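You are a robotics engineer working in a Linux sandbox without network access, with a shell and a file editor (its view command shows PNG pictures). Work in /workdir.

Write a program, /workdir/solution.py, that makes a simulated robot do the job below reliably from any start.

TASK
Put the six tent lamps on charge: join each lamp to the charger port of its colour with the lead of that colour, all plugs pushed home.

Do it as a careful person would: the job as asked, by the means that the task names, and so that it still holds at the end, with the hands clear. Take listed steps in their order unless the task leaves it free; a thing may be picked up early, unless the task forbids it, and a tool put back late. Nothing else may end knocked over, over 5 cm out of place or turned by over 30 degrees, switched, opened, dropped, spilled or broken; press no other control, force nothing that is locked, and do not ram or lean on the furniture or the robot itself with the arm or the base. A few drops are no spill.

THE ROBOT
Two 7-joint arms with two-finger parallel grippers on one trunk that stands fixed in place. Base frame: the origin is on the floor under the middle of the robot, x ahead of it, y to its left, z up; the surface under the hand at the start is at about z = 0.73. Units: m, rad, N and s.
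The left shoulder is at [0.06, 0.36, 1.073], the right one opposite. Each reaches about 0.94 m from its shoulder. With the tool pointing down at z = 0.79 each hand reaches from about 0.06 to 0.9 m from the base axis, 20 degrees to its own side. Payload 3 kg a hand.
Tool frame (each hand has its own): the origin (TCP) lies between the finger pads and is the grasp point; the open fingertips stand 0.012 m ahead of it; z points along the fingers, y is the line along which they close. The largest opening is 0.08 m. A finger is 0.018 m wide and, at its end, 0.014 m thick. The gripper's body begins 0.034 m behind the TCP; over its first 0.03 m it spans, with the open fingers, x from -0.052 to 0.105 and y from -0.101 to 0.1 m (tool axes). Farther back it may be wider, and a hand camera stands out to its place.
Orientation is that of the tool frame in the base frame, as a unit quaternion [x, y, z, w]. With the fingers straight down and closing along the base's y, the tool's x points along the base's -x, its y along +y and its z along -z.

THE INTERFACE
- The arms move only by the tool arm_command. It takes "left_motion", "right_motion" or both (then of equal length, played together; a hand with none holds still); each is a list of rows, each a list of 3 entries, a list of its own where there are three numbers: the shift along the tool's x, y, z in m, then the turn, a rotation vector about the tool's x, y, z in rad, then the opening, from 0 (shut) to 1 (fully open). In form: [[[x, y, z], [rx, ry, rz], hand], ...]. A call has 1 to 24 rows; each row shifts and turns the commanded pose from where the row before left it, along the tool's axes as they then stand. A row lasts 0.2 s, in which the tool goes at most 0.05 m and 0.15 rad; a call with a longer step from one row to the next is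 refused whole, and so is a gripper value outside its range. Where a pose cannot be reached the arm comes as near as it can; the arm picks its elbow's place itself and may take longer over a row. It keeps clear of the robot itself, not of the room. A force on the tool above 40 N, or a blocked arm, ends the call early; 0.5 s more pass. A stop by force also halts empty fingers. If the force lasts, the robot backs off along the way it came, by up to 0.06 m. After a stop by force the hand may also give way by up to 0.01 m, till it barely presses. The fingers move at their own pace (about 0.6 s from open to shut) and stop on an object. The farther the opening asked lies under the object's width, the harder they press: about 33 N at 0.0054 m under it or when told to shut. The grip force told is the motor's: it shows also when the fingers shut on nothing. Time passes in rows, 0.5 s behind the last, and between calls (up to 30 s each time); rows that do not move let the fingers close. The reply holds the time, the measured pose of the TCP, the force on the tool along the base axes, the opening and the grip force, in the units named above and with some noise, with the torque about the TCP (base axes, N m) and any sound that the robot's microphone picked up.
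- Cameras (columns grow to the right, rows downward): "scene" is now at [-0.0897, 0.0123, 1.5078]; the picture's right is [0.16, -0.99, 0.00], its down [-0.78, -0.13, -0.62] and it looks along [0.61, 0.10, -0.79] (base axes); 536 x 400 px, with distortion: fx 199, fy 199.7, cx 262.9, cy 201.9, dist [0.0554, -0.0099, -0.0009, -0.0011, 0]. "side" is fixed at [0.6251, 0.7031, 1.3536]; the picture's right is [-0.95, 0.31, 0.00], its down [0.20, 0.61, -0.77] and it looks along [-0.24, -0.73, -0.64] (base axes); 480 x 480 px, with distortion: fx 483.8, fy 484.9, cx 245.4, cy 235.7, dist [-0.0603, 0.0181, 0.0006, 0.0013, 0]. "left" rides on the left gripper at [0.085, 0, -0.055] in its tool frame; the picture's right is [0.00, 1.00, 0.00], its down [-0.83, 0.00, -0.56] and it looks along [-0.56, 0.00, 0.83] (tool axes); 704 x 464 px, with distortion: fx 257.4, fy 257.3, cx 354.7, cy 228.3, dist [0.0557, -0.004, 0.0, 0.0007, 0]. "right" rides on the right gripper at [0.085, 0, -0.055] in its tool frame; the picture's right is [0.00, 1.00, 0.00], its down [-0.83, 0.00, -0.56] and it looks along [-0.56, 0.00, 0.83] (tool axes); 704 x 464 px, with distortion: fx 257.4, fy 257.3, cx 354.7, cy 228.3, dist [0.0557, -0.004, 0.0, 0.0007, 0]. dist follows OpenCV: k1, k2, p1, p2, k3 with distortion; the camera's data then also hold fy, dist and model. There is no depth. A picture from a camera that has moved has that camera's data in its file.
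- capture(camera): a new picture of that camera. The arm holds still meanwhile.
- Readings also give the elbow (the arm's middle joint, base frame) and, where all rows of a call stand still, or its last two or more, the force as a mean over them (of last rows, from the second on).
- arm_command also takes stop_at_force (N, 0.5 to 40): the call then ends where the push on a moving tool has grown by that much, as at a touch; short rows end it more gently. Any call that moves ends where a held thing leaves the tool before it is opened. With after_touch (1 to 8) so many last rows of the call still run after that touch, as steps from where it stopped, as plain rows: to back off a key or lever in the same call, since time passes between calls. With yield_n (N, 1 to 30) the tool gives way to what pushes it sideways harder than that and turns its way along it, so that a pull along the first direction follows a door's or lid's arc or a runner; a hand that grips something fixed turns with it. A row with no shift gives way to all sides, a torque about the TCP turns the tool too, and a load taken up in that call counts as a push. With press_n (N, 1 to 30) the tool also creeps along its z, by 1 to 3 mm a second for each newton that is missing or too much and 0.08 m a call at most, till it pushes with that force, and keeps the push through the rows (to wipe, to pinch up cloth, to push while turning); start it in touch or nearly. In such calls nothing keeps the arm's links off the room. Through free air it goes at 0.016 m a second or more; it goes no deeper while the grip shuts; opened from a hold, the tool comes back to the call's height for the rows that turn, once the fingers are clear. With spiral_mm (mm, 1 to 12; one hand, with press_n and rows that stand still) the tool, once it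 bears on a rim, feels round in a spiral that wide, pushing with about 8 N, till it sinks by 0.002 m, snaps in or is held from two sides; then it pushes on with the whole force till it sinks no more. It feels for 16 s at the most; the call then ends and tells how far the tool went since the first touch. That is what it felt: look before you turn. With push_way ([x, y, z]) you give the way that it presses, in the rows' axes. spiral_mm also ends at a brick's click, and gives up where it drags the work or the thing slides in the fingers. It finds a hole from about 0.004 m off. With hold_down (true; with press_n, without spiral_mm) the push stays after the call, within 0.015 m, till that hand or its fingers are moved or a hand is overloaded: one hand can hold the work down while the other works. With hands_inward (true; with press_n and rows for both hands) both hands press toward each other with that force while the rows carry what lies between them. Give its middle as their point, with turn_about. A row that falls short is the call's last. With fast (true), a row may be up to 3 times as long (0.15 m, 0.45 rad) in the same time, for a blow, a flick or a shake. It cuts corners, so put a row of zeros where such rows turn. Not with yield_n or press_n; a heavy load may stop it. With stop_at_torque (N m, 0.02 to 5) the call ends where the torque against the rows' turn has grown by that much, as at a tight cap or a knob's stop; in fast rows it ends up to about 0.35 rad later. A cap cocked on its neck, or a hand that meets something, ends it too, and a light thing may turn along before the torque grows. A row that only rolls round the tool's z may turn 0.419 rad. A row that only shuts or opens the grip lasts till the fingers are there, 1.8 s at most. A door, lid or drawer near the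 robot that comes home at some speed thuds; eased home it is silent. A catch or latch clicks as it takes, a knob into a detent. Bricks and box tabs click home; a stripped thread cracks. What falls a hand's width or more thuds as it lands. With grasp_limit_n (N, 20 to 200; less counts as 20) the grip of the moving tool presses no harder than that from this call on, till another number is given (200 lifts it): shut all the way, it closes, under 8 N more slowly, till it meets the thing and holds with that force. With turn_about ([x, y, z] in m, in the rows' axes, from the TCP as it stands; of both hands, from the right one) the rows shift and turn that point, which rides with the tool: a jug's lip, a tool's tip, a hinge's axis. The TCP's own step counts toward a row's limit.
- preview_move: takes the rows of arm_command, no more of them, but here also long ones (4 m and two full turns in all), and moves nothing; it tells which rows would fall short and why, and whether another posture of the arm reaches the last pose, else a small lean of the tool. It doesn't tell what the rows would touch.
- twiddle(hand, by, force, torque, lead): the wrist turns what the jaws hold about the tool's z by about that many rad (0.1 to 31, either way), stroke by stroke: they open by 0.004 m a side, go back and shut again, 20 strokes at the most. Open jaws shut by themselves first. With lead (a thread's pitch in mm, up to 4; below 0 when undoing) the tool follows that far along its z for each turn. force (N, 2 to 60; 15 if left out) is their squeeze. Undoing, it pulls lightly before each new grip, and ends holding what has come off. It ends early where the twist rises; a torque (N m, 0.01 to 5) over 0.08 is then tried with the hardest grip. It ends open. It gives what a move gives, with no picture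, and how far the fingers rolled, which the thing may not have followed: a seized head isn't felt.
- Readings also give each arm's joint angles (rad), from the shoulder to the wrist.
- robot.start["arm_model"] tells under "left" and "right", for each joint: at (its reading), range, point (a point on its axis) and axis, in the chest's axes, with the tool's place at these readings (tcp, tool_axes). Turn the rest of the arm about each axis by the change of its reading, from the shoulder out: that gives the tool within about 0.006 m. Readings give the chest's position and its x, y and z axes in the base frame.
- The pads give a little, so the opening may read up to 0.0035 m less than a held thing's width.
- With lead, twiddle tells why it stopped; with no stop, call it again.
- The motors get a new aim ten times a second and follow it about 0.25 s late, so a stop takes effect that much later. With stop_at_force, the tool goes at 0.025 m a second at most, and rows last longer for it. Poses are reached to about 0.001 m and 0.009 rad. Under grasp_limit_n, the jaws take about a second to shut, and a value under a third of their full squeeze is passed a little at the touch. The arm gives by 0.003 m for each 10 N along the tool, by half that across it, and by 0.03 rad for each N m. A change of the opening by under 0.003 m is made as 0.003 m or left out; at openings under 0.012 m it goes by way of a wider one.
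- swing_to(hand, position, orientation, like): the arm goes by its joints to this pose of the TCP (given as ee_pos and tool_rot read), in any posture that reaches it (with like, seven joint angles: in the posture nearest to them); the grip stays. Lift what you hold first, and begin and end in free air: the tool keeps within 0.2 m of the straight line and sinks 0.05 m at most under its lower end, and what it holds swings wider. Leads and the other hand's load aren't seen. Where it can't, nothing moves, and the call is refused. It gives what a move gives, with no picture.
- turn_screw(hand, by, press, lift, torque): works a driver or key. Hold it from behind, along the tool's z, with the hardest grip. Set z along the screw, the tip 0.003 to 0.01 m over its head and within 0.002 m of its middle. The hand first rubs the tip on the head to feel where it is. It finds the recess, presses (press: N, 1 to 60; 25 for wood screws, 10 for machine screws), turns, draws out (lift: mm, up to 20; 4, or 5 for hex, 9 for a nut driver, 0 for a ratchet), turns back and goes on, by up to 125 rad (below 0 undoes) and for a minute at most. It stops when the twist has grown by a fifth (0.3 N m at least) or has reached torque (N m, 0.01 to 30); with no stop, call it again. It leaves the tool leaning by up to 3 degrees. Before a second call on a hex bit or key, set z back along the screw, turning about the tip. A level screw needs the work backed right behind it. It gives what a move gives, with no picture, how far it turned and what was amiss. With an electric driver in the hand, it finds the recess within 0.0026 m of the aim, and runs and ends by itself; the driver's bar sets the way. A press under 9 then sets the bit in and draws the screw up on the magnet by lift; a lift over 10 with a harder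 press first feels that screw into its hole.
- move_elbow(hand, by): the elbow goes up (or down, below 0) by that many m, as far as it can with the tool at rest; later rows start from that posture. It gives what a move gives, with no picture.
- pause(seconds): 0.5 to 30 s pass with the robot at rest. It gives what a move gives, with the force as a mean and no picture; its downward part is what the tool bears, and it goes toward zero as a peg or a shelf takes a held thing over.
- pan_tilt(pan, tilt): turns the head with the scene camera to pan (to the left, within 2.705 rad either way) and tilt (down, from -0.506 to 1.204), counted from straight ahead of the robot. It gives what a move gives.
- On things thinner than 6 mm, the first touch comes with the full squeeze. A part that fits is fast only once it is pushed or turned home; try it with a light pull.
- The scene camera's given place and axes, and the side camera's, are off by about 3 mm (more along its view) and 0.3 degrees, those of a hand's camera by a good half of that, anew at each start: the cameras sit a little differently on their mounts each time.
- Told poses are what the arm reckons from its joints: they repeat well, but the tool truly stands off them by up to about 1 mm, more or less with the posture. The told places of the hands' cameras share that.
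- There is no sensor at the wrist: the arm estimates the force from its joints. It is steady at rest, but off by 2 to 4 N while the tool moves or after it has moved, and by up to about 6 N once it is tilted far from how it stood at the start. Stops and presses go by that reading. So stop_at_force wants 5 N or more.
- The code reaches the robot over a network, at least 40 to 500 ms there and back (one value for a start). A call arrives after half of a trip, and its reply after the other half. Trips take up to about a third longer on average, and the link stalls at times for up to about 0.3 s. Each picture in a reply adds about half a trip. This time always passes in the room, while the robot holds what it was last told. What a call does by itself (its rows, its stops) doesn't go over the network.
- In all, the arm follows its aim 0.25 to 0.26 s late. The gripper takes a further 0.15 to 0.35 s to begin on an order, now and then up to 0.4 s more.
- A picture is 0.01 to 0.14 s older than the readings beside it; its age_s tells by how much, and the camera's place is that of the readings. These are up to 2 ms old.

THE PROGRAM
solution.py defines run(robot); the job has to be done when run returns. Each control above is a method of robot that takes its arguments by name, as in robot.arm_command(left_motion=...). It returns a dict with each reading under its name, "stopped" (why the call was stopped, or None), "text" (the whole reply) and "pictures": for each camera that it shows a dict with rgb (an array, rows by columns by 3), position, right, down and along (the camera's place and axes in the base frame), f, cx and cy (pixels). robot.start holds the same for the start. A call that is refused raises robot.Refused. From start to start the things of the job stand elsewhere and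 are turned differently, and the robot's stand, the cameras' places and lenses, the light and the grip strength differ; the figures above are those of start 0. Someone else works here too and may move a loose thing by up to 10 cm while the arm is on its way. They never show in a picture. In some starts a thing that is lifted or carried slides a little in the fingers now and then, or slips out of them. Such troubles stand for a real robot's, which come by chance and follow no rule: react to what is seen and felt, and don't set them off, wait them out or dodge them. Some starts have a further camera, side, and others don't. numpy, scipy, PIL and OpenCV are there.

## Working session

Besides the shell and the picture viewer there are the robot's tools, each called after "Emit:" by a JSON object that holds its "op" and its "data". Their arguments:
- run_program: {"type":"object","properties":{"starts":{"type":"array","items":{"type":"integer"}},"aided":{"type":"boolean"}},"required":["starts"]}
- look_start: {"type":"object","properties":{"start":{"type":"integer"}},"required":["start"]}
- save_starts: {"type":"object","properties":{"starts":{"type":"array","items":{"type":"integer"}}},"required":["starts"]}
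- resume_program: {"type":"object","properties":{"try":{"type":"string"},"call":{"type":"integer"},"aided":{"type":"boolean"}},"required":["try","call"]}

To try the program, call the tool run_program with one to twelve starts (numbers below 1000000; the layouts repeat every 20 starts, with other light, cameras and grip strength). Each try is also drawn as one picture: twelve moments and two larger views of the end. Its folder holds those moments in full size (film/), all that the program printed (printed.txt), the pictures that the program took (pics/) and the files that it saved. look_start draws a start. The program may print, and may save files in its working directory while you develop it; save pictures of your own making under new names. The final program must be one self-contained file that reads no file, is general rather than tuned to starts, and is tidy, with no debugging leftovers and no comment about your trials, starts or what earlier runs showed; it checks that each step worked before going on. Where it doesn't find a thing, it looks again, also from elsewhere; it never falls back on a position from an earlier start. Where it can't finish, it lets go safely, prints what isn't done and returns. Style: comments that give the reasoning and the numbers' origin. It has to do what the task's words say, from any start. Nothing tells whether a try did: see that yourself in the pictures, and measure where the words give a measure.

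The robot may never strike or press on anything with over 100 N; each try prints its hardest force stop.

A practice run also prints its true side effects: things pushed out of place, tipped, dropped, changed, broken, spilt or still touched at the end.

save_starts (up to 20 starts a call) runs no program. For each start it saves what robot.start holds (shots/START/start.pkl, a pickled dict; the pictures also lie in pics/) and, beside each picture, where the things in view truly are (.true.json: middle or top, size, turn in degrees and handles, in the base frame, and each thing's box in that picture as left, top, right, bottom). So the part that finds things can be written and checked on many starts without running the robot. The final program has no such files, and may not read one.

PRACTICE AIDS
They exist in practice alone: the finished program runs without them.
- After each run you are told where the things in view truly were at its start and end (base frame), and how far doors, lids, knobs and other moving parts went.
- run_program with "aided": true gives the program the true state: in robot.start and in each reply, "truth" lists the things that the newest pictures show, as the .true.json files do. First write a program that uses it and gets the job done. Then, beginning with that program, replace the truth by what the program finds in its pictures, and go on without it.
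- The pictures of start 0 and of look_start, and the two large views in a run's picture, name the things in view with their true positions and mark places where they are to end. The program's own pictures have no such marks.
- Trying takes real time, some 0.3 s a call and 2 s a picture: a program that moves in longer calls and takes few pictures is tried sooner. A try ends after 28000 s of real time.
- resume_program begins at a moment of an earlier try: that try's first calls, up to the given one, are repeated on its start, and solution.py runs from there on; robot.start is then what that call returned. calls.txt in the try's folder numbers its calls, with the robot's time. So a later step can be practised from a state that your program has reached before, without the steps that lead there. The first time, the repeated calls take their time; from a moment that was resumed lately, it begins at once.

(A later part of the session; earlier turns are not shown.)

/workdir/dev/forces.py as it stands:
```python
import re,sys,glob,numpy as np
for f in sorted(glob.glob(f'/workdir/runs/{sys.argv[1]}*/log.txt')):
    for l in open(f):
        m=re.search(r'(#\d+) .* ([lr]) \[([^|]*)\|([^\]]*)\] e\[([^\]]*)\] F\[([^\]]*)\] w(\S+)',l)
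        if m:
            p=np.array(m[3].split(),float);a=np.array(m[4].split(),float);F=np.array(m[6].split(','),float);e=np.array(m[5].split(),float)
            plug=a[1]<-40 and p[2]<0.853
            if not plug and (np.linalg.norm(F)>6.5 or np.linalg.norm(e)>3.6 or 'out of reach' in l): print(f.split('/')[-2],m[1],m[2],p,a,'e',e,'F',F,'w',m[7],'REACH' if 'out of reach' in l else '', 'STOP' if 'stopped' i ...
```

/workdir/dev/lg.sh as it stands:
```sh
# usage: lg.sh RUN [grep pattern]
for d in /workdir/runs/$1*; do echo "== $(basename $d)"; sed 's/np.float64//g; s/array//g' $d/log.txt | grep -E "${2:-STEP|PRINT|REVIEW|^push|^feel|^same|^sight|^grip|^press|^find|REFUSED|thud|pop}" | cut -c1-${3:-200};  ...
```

```bash
cd /workdir; bash dev/lg.sh 028 "STEP (rake|move|lay|press)|INJECT|PRINT|REVIEW|^sight.*False|Traceback" 150
```

```text
== 028_start1
INJECT slip before carry 15 from lay_out to_port [0.3196 0.1873 1.2150 | 0 0 0] call 79
PRINT yellow lead: the lead slipped out
PRINT yellow lead: something is under the fingers
PRINT green lead: something is under the fingers
STEP lay_again left ('port', 'yellow') cost 6.0 at [0.579 0.034] buried 1 0.29 lean 0 call 267
INJECT slip before carry 58 from feel_for_hole g [0.5692 0.0341 0.8830 | 0 -45 0] call 282
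PRINT yellow lead: the lead slipped out
STEP rake right ('port', 'red') cost 2.03 at [ 0.47  -0.119] buried 0 1.00 lean 0 way 168 0.08 call 295
STEP move_lead left ('port', 'blue') cost 11.99 at [0.473 0.386] buried 1 0.87 lean 0 call 435
STEP move_lead left ('port', 'blue') cost 11.99 at [0.473 0.386] buried 1 0.88 lean 0 call 438
STEP move_lead left ('port', 'blue') cost 12.02 at [0.468 0.388] buried 1 0.88 lean 0 call 441
PRINT All six lamps are on charge.
== 028_start11
INJECT slip before carry 10 from to_lamp connect [0.5599 -0.0307 1.0700 | 0 0 0] call 52
PRINT white lead: the lead slipped out
STEP lay_again right ('port', 'white') cost 4.5 at [ 0.68  -0.104] buried 0 1.00 lean 0 call 65
INJECT slip before carry 29 from lay_out to_port [0.5199 -0.0471 1.0350 | 0 0 0] call 136
PRINT orange lead: the lead slipped out
STEP rake right ('port', 'blue') cost 2.45 at [0.582 0.018] buried 0 1.00 lean 0 way -180 0.08 call 336
STEP rake right ('port', 'red') cost 2.67 at [ 0.585 -0.215] buried 0 1.00 lean 0 way -179 0.1 call 409
PRINT All six lamps are on charge.
== 028_start12
INJECT slip before carry 23 from sight_hole _sighted [0.5702 -0.3104 0.9428 | 0 -55 0] call 111
PRINT white lead: the lead slipped out
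STEP lay_again left ('port', 'white') cost 4.5 at [ 0.581 -0.053] buried 0 nan lean 0 call 124
INJECT slip before carry 33 from to_lamp connect [0.3997 0.1073 0.7465 | 29 35 0] call 161
STEP rake right ('port', 'blue') cost 2.35 at [0.49  0.126] buried 0 1.00 lean 0 way -180 0.1 call 300
STEP rake right ('port', 'red') cost 9.96 at [ 0.476 -0.195] buried 1 0.75 lean 0 way -179 0.08 call 373
STEP rake right ('port', 'red') cost 10.02 at [ 0.476 -0.195] buried 1 0.75 lean 0 way -179 0.08 call 376
STEP rake right ('port', 'red') cost 10.02 at [ 0.476 -0.195] buried 1 0.76 lean 0 way -179 0.08 call 379
PRINT All six lamps are on charge.
== 028_start20
INJECT slip before carry 24 from feel_for_hole g [0.6190 0.3392 0.9105 | 0 -45 0] call 133
PRINT yellow lead: the lead slipped out
STEP lay_again left ('port', 'yellow') cost 4.5 at [0.632 0.075] buried 0 nan lean 0 call 146
STEP move_lead right ('port', 'red') cost 3.76 at [ 0.533 -0.152] buried 0 1.00 lean 0 call 321
INJECT slip before carry 67 from move_lead work [0.4576 -0.1069 0.9828 | 0 0 0] call 329
PRINT red lead: the lead slipped out
STEP move_lead left ('port', 'blue') cost 13.92 at [0.556 0.41 ] buried 3 0.57 lean 0 call 404
STEP rake left ('port', 'blue') cost 11.78 at [0.547 0.221] buried 2 0.63 lean 0 way -180 0.1 call 407
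STEP rake left ('port', 'blue') cost 11.78 at [0.547 0.221] buried 2 0.65 lean 0 way -180 0.1 call 410
PRINT blue lead: the rake was held up
STEP rake left ('port', 'blue') cost 10.15 at [0.517 0.219] buried 1 0.65 lean 0 way 178 0.08 call 427
STEP rake left ('port', 'blue') cost 10.15 at [0.517 0.225] buried 1 0.68 lean 0 way 178 0.08 call 430
STEP rake left ('port', 'blue') cost 10.15 at [0.517 0.225] buried 1 0.69 lean 0 way 178 0.08 call 433
PRINT All six lamps are on charge.
== 028_start27
INJECT slip before carry 31 from sight_hole _sighted [0.6993 -0.0398 0.9038 | 0 -45 0] call 145
PRINT orange lead: the lead slipped out
INJECT slip before carry 48 from lay_out to_port [0.4592 -0.2448 1.1750 | 0 0 0] call 228
PRINT orange lead: the lead slipped out
STEP rake right ('port', 'red') cost 3.03 at [ 0.647 -0.079] buried 0 1.00 lean 0 way -178 0.1 call 240
STEP rake left ('port', 'blue') cost 11.67 at [0.632 0.182] buried 1 0.72 lean 0 way 176 0.1 call 312
STEP rake left ('port', 'blue') cost 11.52 at [0.632 0.186] buried 1 0.72 lean 0 way 176 0.1 call 315
STEP rake left ('port', 'blue') cost 11.52 at [0.632 0.186] buried 1 0.73 lean 0 way 176 0.1 call 318
PRINT Not done: no plug in the orange port.
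== 028_start28
STEP lay_again left ('port', 'green') cost 4.7 at [0.78 0.09] buried 1 0.32 lean 0 call 104
STEP lay_again left ('port', 'green') cost 6.2 at [0.78 0.09] buried 0 1.00 lean 0 call 136
INJECT slip before carry 45 from lift_out to_port [0.5284 0.0572 0.8460 | 97 45 0] call 209
PRINT yellow lead: the lead slipped out
INJECT slip before carry 59 from lift_out to_port [0.5621 0.0614 0.8465 | 98 45 0] call 290
PRINT yellow lead: the lead slipped out
STEP rake right ('port', 'red') cost 3.39 at [ 0.69 -0.12] buried 0 1.00 lean 0 way 177 0.1 call 363
STEP lay_again left ('port', 'red') cost 4.8 at [0.781 0.054] buried 0 1.00 lean 0 call 408
STEP rake left ('port', 'blue') cost 3.48 at [0.677 0.106] buried 0 1.00 lean 0 way -171 0.08 call 464
STEP lay_again left ('port', 'blue') cost 4.9 at [0.781 0.018] buried 0 1.00 lean 0 call 510
PRINT All six lamps are on charge.
== 028_start3
STEP rake left ('port', 'red') cost 2.92 at [ 0.544 -0.089] buried 0 1.00 lean 0 way 176 0.1 call 189
STEP rake left ('port', 'blue') cost 2.21 at [0.52 0.18] buried 0 1.00 lean 0 way -170 0.08 call 320
INJECT slip before carry 68 from sight_hole _sighted [0.5988 0.0177 0.9027 | 0 -45 0] call 348
PRINT blue lead: the lead slipped out
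INJECT slip before carry 71 from lay_out to_port [0.4587 -0.0539 1.2150 | 0 0 0] call 369
PRINT blue lead: the lead slipped out
PRINT All six lamps are on charge.
== 028_start34
STEP rake left ('port', 'red') cost 2.31 at [0.534 0.011] buried 0 1.00 lean 0 way -175 0.1 call 191
STEP move_lead left ('port', 'white') cost 6.06 at [0.509 0.385] buried 0 0.75 lean 0 call 262
PRINT white lead: the plug sits wrongly in the fingers
INJECT slip before carry 69 from to_lamp connect [0.4041 -0.0419 0.7460 | 62 45 0] call 365
INJECT slip before carry 71 from sight_hole _sighted [0.6198 -0.2114 0.9439 | 0 -45 0] call 370
PRINT white lead: the lead slipped out
STEP lay_again left ('port', 'white') cost 6.0 at [0.63  0.047] buried 0 nan lean 0 call 383
STEP lay_again left ('port', 'white') cost 7.5 at [0.63  0.047] buried 0 1.00 lean 0 call 414
STEP rake left ('port', 'blue') cost 2.71 at [0.536 0.255] buried 0 1.00 lean 0 way 174 0.1 call 472
PRINT All six lamps are on charge.
== 028_start35
PRINT orange lead: something is under the fingers
PRINT orange lead: something is under the fingers
PRINT orange lead: the jaws closed on the wrong width
STEP rake right ('port', 'blue') cost 2.15 at [0.475 0.103] buried 0 1.00 lean 0 way -178 0.08 call 297
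INJECT slip before carry 57 from to_lamp connect [0.3981 0.1552 0.7460 | -4 35 0] call 349
INJECT slip before carry 59 from sight_hole _sighted [0.5710 -0.1683 0.9419 | 0 -55 0] call 354
PRINT blue lead: the lead slipped out
STEP lay_again left ('port', 'blue') cost 4.5 at [0.58  0.018] buried 0 nan lean 0 call 367
PRINT blue lead: something is under the fingers
PRINT blue lead: something is under the fingers
STEP rake right ('port', 'red') cost 2.53 at [ 0.5   -0.106] buried 0 1.00 lean 0 way -179 0.1 call 449
PRINT All six lamps are on charge.
== 028_start36
STEP rake right ('port', 'blue') cost 2.69 at [0.582 0.07 ] buried 0 1.00 lean 0 way -177 0.1 call 187
STEP rake right ('port', 'red') cost 2.27 at [ 0.595 -0.123] buried 0 1.00 lean 0 way 178 0.1 call 260
STEP move_lead right ('port', 'orange') cost 5.7 at [ 0.516 -0.413] buried 0 1.00 lean 0 call 274
INJECT slip before carry 49 from lift move_lead [0.5255 -0.4132 0.7431 | 4 -12 0] call 279
INJECT slip before carry 62 from to_lamp connect [0.5211 -0.1630 0.7460 | 44 35 0] call 332
PRINT orange lead: something is under the fingers
STEP move_lead right ('port', 'orange') cost 3.73 at [ 0.569 -0.483] buried 0 1.00 lean 0 call 369
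PRINT orange lead: the port was not felt
REVIEW open {('lamp', 'orange')}
PRINT All six lamps are on charge.
== 028_start66
STEP rake left ('port', 'blue') cost 2.98 at [0.627 0.133] buried 0 1.00 lean 0 way -167 0.1 call 131
INJECT slip before carry 59 from to_lamp connect [0.5276 -0.2175 0.7460 | 33 35 0] call 302
STEP rake right ('port', 'red') cost 2.52 at [ 0.596 -0.319] buried 0 1.00 lean 0 way 172 0.06 call 326
INJECT slip before carry 66 from lay_out to_port [0.4601 -0.1009 1.2150 | 0 0 0] call 350
PRINT red lead: the lead slipped out
PRINT Not done: no plug in the red port.
== 028_start9
INJECT slip before carry 41 from lay_out to_port [0.4137 -0.0896 1.1750 | 0 0 0] call 199
PRINT yellow lead: the lead slipped out
STEP rake left ('port', 'blue') cost 2.61 at [0.587 0.13 ] buried 0 0.65 lean 0 way -179 0.1 call 328
INJECT slip before carry 69 from lay_out to_port [0.4146 0.2315 1.2150 | 0 0 0] call 351
PRINT blue lead: the lead slipped out
PRINT Not done: no plug in the blue port.
```

```bash
cd /workdir; grep -B7 "slipped out" runs/02[0-7]_*/log.txt runs/01*/log.txt | cut -c1-220 | tail -60
```

```text
runs/022_start37/log.txt-   #187 t=302/695 l [0.5600 0.4421 0.8138 | 7 -21 0] e[ 0.3  1.1 -0.1] F[0.7, 1.1, 1.3] w0.0281 q[-0.2  0.4  0.1  2.6  0.2 -0.2 -0.3]  
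runs/022_start37/log.txt-   look left 188
runs/022_start37/log.txt-   #189 t=303/698 l [0.5542 0.4425 0.7573 | 7 -21 -0] e[-0.1 -0.  -0.2] F[-1.3, 1.2, -0.5] w0.0281 q[-0.3  0.6  0.1  2.5  0.2 -0.3 -0.3]  
runs/022_start37/log.txt-   #190 t=305/701 l [0.5581 0.4440 0.7442 | 7 -21 0] e[0.1 1.  0.3] F[0.5, 0.9, 3.3] w0.0281 q[-0.3  0.6  0.1  2.5  0.2 -0.3 -0.3] {'stop_at_force': 8} 
runs/022_start37/log.txt-   #191 t=306/703 l [0.5577 0.4437 0.7441 | 7 -21 0] e[-0.3  0.7  0.2] F[0.2, -0.6, 3.7] w0.0012 q[-0.3  0.6  0.1  2.5  0.2 -0.3 -0.3]  
runs/022_start37/log.txt-   #192 t=307/706 l [0.5577 0.4430 0.8635 | 7 -21 0] e[-0.3  0.  -0.4] F[-1.3, 1.1, -0.2] w0.0012 q[-0.2  0.2  0.1  2.6  0.2 -0.  -0.2]  
runs/022_start37/log.txt-   #193 t=312/716 l [0.4556 0.3101 1.0498 | 7 0 0] e[ 0.6  0.1 -0.9] F[-1.5, 1.3, 0.9] w0.0008 q[ 0.1 -0.4  0.   2.6  0.   1.   0.2]  
runs/022_start37/log.txt:PRINT blue lead: the lead slipped out
--
runs/022_start37/log.txt-   #227 t=370/795 l [0.5394 0.4777 0.7579 | -54 -21 -0] e[0.1 0.9 0.4] F[0.3, -0.9, 2.0] w0.0277 q[-0.3  0.5  0.1  2.3  1.1  0.4 -2.2]  
runs/022_start37/log.txt-   #228 t=372/800 l [0.5413 0.4742 0.7440 | -54 -21 -0] e[-0.2  0.4  0.1] F[-2.4, 0.7, 1.2] w0.0277 q[-0.3  0.5  0.1  2.3  1.1  0.3 -2.3] {'stop_at_force': 8} 
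runs/022_start37/log.txt-   #229 t=374/803 l [0.5412 0.4743 0.7440 | -54 -21 -0] e[-0.3  0.5  0.1] F[-2.4, 1.0, 0.6] w0.0012 q[-0.3  0.5  0.1  2.3  1.1  0.3 -2.3]  
runs/022_start37/log.txt-   #230 t=376/809 l [0.5425 0.4737 0.8639 | -54 -21 -0] e[ 1.  -0.1 -0. ] F[0.4, 1.1, 0.0] w0.0012 q[-0.2  0.2 -0.   2.4  0.8  0.5 -1.9]  
runs/022_start37/log.txt-   #231 t=380/818 l [0.4556 0.3505 1.1150 | -54 -0 -0] e[ 0.6  0.5 -0.9] F[0.6, 0.2, 0.6] w0.0012 q[-0.1 -0.5  0.1  2.5  0.1  1.2 -1. ]  
runs/022_start37/log.txt-   #232 t=383/824 l [0.4554 0.3504 1.0553 | -54 -0 -0] e[ 0.4  0.4 -0.6] F[-0.8, -1.2, 1.2] w0.0012 q[-0.1 -0.5  0.1  2.6  0.1  1.  -1. ]  
runs/022_start37/log.txt-   #233 t=386/832 l [0.4571 0.5570 0.7599 | -54 -0 -0] e[ 2.1 -0.2 -0.1] F[0.2, 0.5, 0.1] w0.0008 q[-0.4  0.4 -0.   2.5  0.1  0.2 -1.5]  
runs/022_start37/log.txt:PRINT blue lead: the lead slipped out
```

```bash
cd /workdir; ls src dev; wc -l src/*.py; awk 'length>120' src/*.py; python3 dev/forces.py 028
```

```text
dev:
a.png
a1.png
b.png
ba.py
base.py
build.sh
cam.py
cams.py
debug.py
debug_v5.py
exp1.py
exp2.py
exp3.py
exp4.py
exp5.py
exp_base.py
exp_data.py
exp_reach.py
final.py
forces.py
kin.py
land.py
lg.sh
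lib.py
m_left_0.png
m_left_1.png
m_left_2.png
m_left_3.png
m_right_0.png
m_right_1.png
m_right_2.png
m_right_3.png
m_scene_0.png
m_scene_1.png
m_scene_2.png
m_scene_3.png
m_side_0.png
m_side_1.png
m_side_2.png
m_side_3.png
maps.py
mk_hook.py
mont.py
o1.txt
o2.txt
pk.py
plan.py
plans.png
show.py
solution_026.py
solution_027.py
src_v1
src_v2
src_v3
src_v4
src_v5
t1.py
t10.py
t11.py
t2.py
t20.py
t21.py
t22.py
t23.py
t24.py
t25.py
t26.py
t27.py
t28.py
t29.py
t3.py
t30.py
t31.py
t32.py
t33.py
t34.py
t35.py
t35a.txt
t35b.txt
t36.py
t4.py
t40.py
t5.py
t6.py
t7.py
t8.py
t9.py
vs.py

src:
a_head.py
b_view.py
c_holes.py
d_table.py
e_rig.py
f_grasps.py
g_scene.py
h_planner.py
i_job.py
   79 src/a_head.py
   88 src/b_view.py
  133 src/c_holes.py
  222 src/d_table.py
  194 src/e_rig.py
   65 src/f_grasps.py
  103 src/g_scene.py
  226 src/h_planner.py
  425 src/i_job.py
 1535 total
028_start1 #95 l [0.4028 0.1262 0.7573] [82. 45.  0.] e [ 1.2  7.  11.3] F [ 1.  -1.2 -0.4] w 0.0191  STOP
028_start1 #140 l [0.4011 0.077  0.7579] [11. 35. -0.] e [ 5.6  1.1 11.9] F [ 0.8 -1.4  1.2] w 0.0191  STOP
028_start1 #421 l [0.5607 0.2901 0.8532] [  0. -45.  -0.] e [ 0.5 -0.2 12.5] F [-0.3  0.   1.6] w 0.0122  STOP
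028_start11 #99 r [ 0.4656 -0.2265  0.7478] [55. 45.  0.] e [1.6 2.1 1.8] F [0.1 5.1 6.8] w 0.0192  
028_start11 #101 r [ 0.4654 -0.227   0.7478] [55. 45.  0.] e [1.4 1.6 1.8] F [0.  3.4 7.1] w 0.0122  
028_start11 #108 r [ 0.659  -0.362   0.8546] [  0. -45.   0.] e [ 0.8  0.1 11.6] F [-2.9  0.6  1.3] w 0.0122  STOP
028_start11 #132 r [ 0.4928 -0.0961  1.2149] [-0. -0.  0.] e [-2.4 -3.4 -0.1] F [-0.6 -0.6  0.6] w 0.0122  
028_start11 #133 r [0.4077 0.0119 1.2153] [-0. -0.  0.] e [-2.2 -3.   0.3] F [-0.7  0.9 -1.2] w 0.0122  
028_start11 #134 r [0.4078 0.0119 1.1753] [-0. -0.  0.] e [-2.1 -3.   0.3] F [-2.   0.7  1.4] w 0.0122  
028_start11 #195 l [0.6593 0.1184 0.853 ] [ -0. -55.  -0.] e [-0.5 -0.3 12.7] F [ 1.4 -0.6  6. ] w 0.0122  STOP
028_start11 #255 r [ 0.6729 -0.2896  0.853 ] [ -0. -45.  -0.] e [0.  0.5 5.1] F [-2.5  0.5 11.5] w 0.0122  
028_start11 #322 l [0.661  0.1904 0.853 ] [ -0. -55.   0.] e [ 0.2 -0.4 13.4] F [ 1.3 -0.9  5.4] w 0.0122  STOP
028_start11 #467 l [0.6609 0.2632 0.8539] [  0. -55.   0.] e [-0.4  0.5 13.4] F [ 1.7 -1.9  4.2] w 0.0122  STOP
028_start12 #57 l [0.5619 0.2396 0.8537] [  0. -45.   0.] e [ 0.9 -0.7 12.3] F [-0.3  2.  -1.1] w 0.0123  STOP
028_start12 #170 r [ 0.5612 -0.3103  0.8542] [ -0. -55.  -0.] e [ 0.2  0.5 12.2] F [ 1.5 -1.1  2.2] w 0.0122  STOP
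028_start12 #287 l [0.5615 0.1691 0.8547] [  0. -55.   0.] e [ 0.3  0.6 14.1] F [ 0.6  3.6 -3. ] w 0.0123  STOP
028_start12 #344 l [0.563  0.2001 0.9791] [-0. 32.  0.] e [-0.6 -0.5  0.8] F [-1.5 -1.6 -6.3] w 0.0192  
028_start12 #367 l [ 0.522  -0.1669  0.8622] [ -0. -56.  -0.] e [ 0.7  0.8 -0.8] F [ 0.   3.5 -5.8] w 0.0223  
028_start12 #383 r [ 0.4852 -0.193   0.745 ] [  1. -21.   0.] e [0.6 0.  3.6] F [ 0.5 -0.8 -0.4] w 0.0  STOP
028_start12 #391 l [0.5641 0.2016 0.9779] [-0. 32.  0.] e [ 0.5  1.  -0.4] F [-0.7 -2.9 -6. ] w 0.0192  
028_start12 #432 l [ 0.461  -0.0209  1.0695] [-0.  0.  0.] e [ 0.3 -0.1 -0.5] F [-0.3  1.6 -6.3] w 0.0122  
028_start12 #438 l [0.5611 0.3118 0.8543] [ -0. -55.   0.] e [ 0.1 -0.1 13.6] F [ 1.3  2.7 -2.7] w 0.0122  STOP
028_start12 #446 l [0.5211 0.3121 1.0207] [ -0. -55.   0.] e [0.1 0.  0.7] F [ 0.8  2.7 -6.6] w 0.0222  
028_start20 #61 l [0.6111 0.2682 0.8541] [ -0. -45.  -0.] e [ 0.4  0.7 12.7] F [-3.1  1.5 -3.1] w 0.0123  STOP
028_start20 #136 l [0.6067 0.344  0.8788] [  0. -46.   0.] e [-2.3  4.7 13.3] F [-1.9 -0.3 -3.4] w 0.0025  STOP
028_start20 #153 l [0.6223 0.0752 0.9443] [ -0. -45.   0.] e [-0.1 -0.1  0.5] F [-3.3  3.4 -5. ] w 0.0123  
028_start20 #189 l [0.6109 0.3393 0.853 ] [  0. -45.  -0.] e [ 0.7 -0.4 12. ] F [-2.5  0.4 -2.4] w 0.0125  STOP
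028_start20 #247 r [ 0.6116 -0.1404  0.8535] [ -0. -55.   0.] e [ 0.4 -0.2 12.5] F [-0.6 -0.8 -0.1] w 0.0123  STOP
028_start20 #416 l [0.5285 0.2218 0.7443] [  0. -15.  -0.] e [74.7  0.7 -0. ] F [-0.6  2.3 -1.2] w 0.0  STOP
028_start27 #203 l [0.7101 0.1684 0.8533] [ -0. -55.  -0.] e [-0.3 -0.1 11.8] F [0.8 0.  2.8] w 0.0124  STOP
028_start27 #204 l [0.721  0.1678 0.8534] [  0. -55.   0.] e [ 0.6 -0.7  5.1] F [-3.3  1.4 12.8] w 0.0124  
028_start27 #298 l [0.7103 0.3122 0.8536] [  0. -55.   0.] e [-0.1  0.1 12.5] F [ 0.4 -0.3  2.1] w 0.0124  STOP
028_start28 #51 r [ 0.59   -0.284   0.7479] [43. 35.  0.] e [0.2 0.7 1.9] F [-2.4  2.4  6.1] w 0.0125  
028_start28 #58 r [ 0.7592 -0.2403  0.8543] [ -0. -55.   0.] e [ 0.1 -0.4 13.6] F [1.5 1.6 3.3] w 0.0124  STOP
028_start28 #59 r [ 0.7691 -0.2393  0.8544] [ -0. -55.   0.] e [-0.   0.6  5.1] F [-0.5  1.1 12.6] w 0.0124  
028_start28 #179 l [0.7585 0.1671 0.8584] [ -0. -55.   0.] e [-0.4 -0.8 14.3] F [-2.3  0.1  4. ] w 0.0125  STOP
028_start28 #180 l [0.769  0.1681 0.8556] [ -0. -55.   0.] e [0.1 0.2 2.2] F [-2.3  0.7  7.8] w 0.0124  
028_start28 #181 l [0.769  0.1679 0.8552] [ -0. -56.   0.] e [ 0.1 -0.   4.8] F [-4.   2.1 13.5] w 0.0124  
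028_start28 #182 l [0.7693 0.1679 0.8545] [ -0. -56.   0.] e [ 0.4 -0.   7.1] F [-3.8  2.3 17.2] w 0.0124  
028_start28 #183 l [0.7693 0.1678 0.854 ] [ -0. -56.   0.] e [ 0.4 -0.1  9.6] F [-4.8  3.7 22.5] w 0.0124  
028_start28 #184 l [0.7692 0.1679 0.8533] [  0. -56.   0.] e [ 0.3 -0.  11.9] F [-4.6  3.9 28.4] w 0.0124  
028_start28 #349 l [0.7603 0.2393 0.8533] [ -0. -55.   0.] e [-0.4 -0.7 12.7] F [-3.2 -0.4  3.3] w 0.0125  STOP
028_start28 #450 l [0.7601 0.3116 0.853 ] [  0. -55.  -0.] e [-0.1 -0.3 12.8] F [-1.2  0.5  4.1] w 0.0125  STOP
028_start28 #468 l [0.6863 0.1073 0.7443] [  9. -21.  -0.] e [ 0.5 -0.1  2.9] F [-3.5  2.3  7.3] w 0.0  
028_start28 #554 r [ 0.7606 -0.1686  0.8531] [ -0. -55.  -0.] e [-0.4 -0.5 12.2] F [1.3 0.  2.7] w 0.0125  STOP
028_start3 #116 r [ 0.6112 -0.1922  0.8536] [ -0. -55.   0.] e [ 0.3 -1.  12.6] F [0.1 1.5 2.5] w 0.0124  STOP
028_start34 #178 l [0.6098 0.3418 0.8531] [  0. -55.   0.] e [-0.7  0.7 12.1] F [ 2.6 -2.2  2. ] w 0.0123  STOP
028_start34 #249 l [0.6111 0.4131 0.8533] [  0. -45.   0.] e [ 0.3  0.4 12.6] F [ 2.8 -3.1  2.5] w 0.0123  STOP
028_start34 #284 l [0.4901 0.0507 0.7479] [21. 35. -0.] e [0.8 0.2 1.9] F [-2.1 -0.1  7.2] w 0.0201  
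028_start34 #288 l [0.4838 0.0507 0.748 ] [26. 35. -0.] e [0.6 0.7 2. ] F [-2.5 -0.7  6.5] w 0.0201  
028_start34 #292 l [0.4764 0.0517 0.7478] [27. 35. -0.] e [0.9 0.6 1.8] F [-2.4  1.4  5.9] w 0.0199  
028_start34 #530 l [ 0.6096 -0.0677  0.8539] [ -0. -55.  -0.] e [-0.2 -0.2 14.3] F [ 0.5 -2.2  3.3] w 0.0123  STOP
028_start35 #47 r [0.3926 0.0345 0.7513] [-20.  45.   0.] e [ 3.4 -1.5  5.3] F [-0.8  0.3  1.6] w 0.0194  STOP
028_start35 #60 l [0.3922 0.0335 0.7495] [-15.  45.   0.] e [ 1.7 -0.4  3.5] F [ 0.1 -0.2 -0.8] w 0.0205  STOP
028_start35 #64 l [0.3986 0.031  0.7522] [-15.  45.  -0.] e [ 0.1 -0.2  1.9] F [-4.5  3.   6.3] w 0.0205  
028_start35 #65 l [0.3991 0.0307 0.7526] [-15.  45.   0.] e [ 3.3 -1.2  6.6] F [-1.6  1.8  2.6] w 0.0205  STOP
028_start35 #78 r [0.3523 0.0379 0.7491] [-11.  45.   0.] e [ 3.2 -0.4  3.1] F [0.4 0.1 1.9] w 0.0194  STOP
028_start35 #107 r [ 0.5606 -0.2396  0.8532] [ -0. -55.   0.] e [-0.2  0.5 11.9] F [-0.1  0.5  2.3] w 0.0122  STOP
028_start35 #165 l [0.56   0.1676 0.853 ] [  0. -55.  -0.] e [-0.5 -0.2 12.3] F [ 0.5 -0.2  4.4] w 0.0122  STOP
028_start35 #301 r [0.4843 0.1042 0.7447] [  1. -21.   0.] e [ 0.3 -0.6  3.3] F [-1.8 -1.7  6.4] w 0.0  
028_start35 #401 r [ 0.3888 -0.1547  0.7576] [-89.  45.  -0.] e [ 0.7 -7.4 11.6] F [-0.5 -0.3  3.2] w 0.0201  STOP
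028_start35 #414 r [ 0.3901 -0.1067  0.7524] [-95.  45.  -0.] e [ 0.4 -4.   6.4] F [-0.1  0.5  2.2] w 0.0201  STOP
028_start36 #56 l [0.6598 0.119  0.853 ] [ -0. -56.  -0.] e [-0.6  0.3 12.3] F [-0.1 -0.8  2.7] w 0.0123  STOP
028_start36 #115 l [0.6607 0.1904 0.8534] [  0. -55.   0.] e [-0.4 -0.3 12.3] F [ 1.2 -1.2  2.2] w 0.0123  STOP
028_start36 #174 r [ 0.6603 -0.3606  0.8534] [  0. -55.   0.] e [ 0.2  0.7 11.2] F [-1.3 -1.3  2.5] w 0.0123  STOP
028_start36 #278 r [ 0.5254 -0.4133  0.7441] [  4. -12.   0.] e [-0.1 -0.1  1. ] F [-1.4 -0.9  6.9] w 0.0282  
028_start36 #281 r [ 0.5251 -0.4137  0.7439] [  4. -12.   0.] e [-0.4 -0.5  0.8] F [-1.5 -0.8  6.8] w 0.0022  
028_start36 #360 r [ 0.5087 -0.2869  0.7462] [-32.  35.   0.] e [-14.9   8.9  -0.3] F [-0.4  0.5  2. ] w 0.0194  STOP
028_start66 #87 l [ 0.7204 -0.0176  0.8833] [ -0. -45.   0.] e [0.1 0.5 0. ] F [ 0.8  3.7 -5.3] w 0.0124  
028_start66 #117 l [0.7105 0.2395 0.8535] [ -0. -55.   0.] e [-0.2 -0.8 12.7] F [-0.9  2.6 -2.8] w 0.0124  STOP
028_start66 #135 l [0.6363 0.1369 0.7447] [ 13. -21.   0.] e [0.4 1.8 3.3] F [-0.8  1.9 -2.2] w 0.0  STOP
028_start66 #199 l [ 0.6706 -0.1667  0.8618] [ -0. -56.  -0.] e [ 0.2  1.  -0.9] F [ 0.2  4.  -6. ] w 0.0223  
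028_start66 #248 l [0.72   0.1676 0.9064] [  0. -55.  -0.] e [-0.1 -0.8 -0.4] F [-1.8  2.  -6.3] w 0.0124  
028_start66 #251 l [0.7103 0.1679 0.8531] [  0. -55.   0.] e [ 0.2 -0.5 13.3] F [ 0.9  4.3 -2.7] w 0.0124  STOP
028_start66 #259 l [0.6709 0.1685 1.02  ] [ -0. -55.  -0.] e [0.4 0.6 0. ] F [ 0.7  3.5 -6.7] w 0.0223  
028_start66 #311 r [ 0.7102 -0.2402  0.8531] [ -0. -55.  -0.] e [ 0.4  0.2 12.2] F [-1.4  1.3  0.6] w 0.0124  STOP
028_start66 #312 r [ 0.7195 -0.2396  0.8532] [ -0. -55.  -0.] e [-0.3  0.8  5.1] F [-2.6  1.8 11.1] w 0.0124  
028_start66 #330 r [ 0.6077 -0.3202  0.7459] [ -8. -21.   0.] e [0.2 0.3 4.5] F [-0.4  2.2 -0.9] w 0.0  STOP
028_start9 #175 l [0.6596 0.3612 0.8535] [ -0. -45.   0.] e [-0.1 -0.5 12.2] F [-2.8  1.4  3.2] w 0.0122  STOP
028_start9 #314 l [0.6599 0.2896 0.854 ] [  0. -55.   0.] e [-0.1 -0.  13.5] F [-2.5  0.8  3.6] w 0.0122  STOP
```

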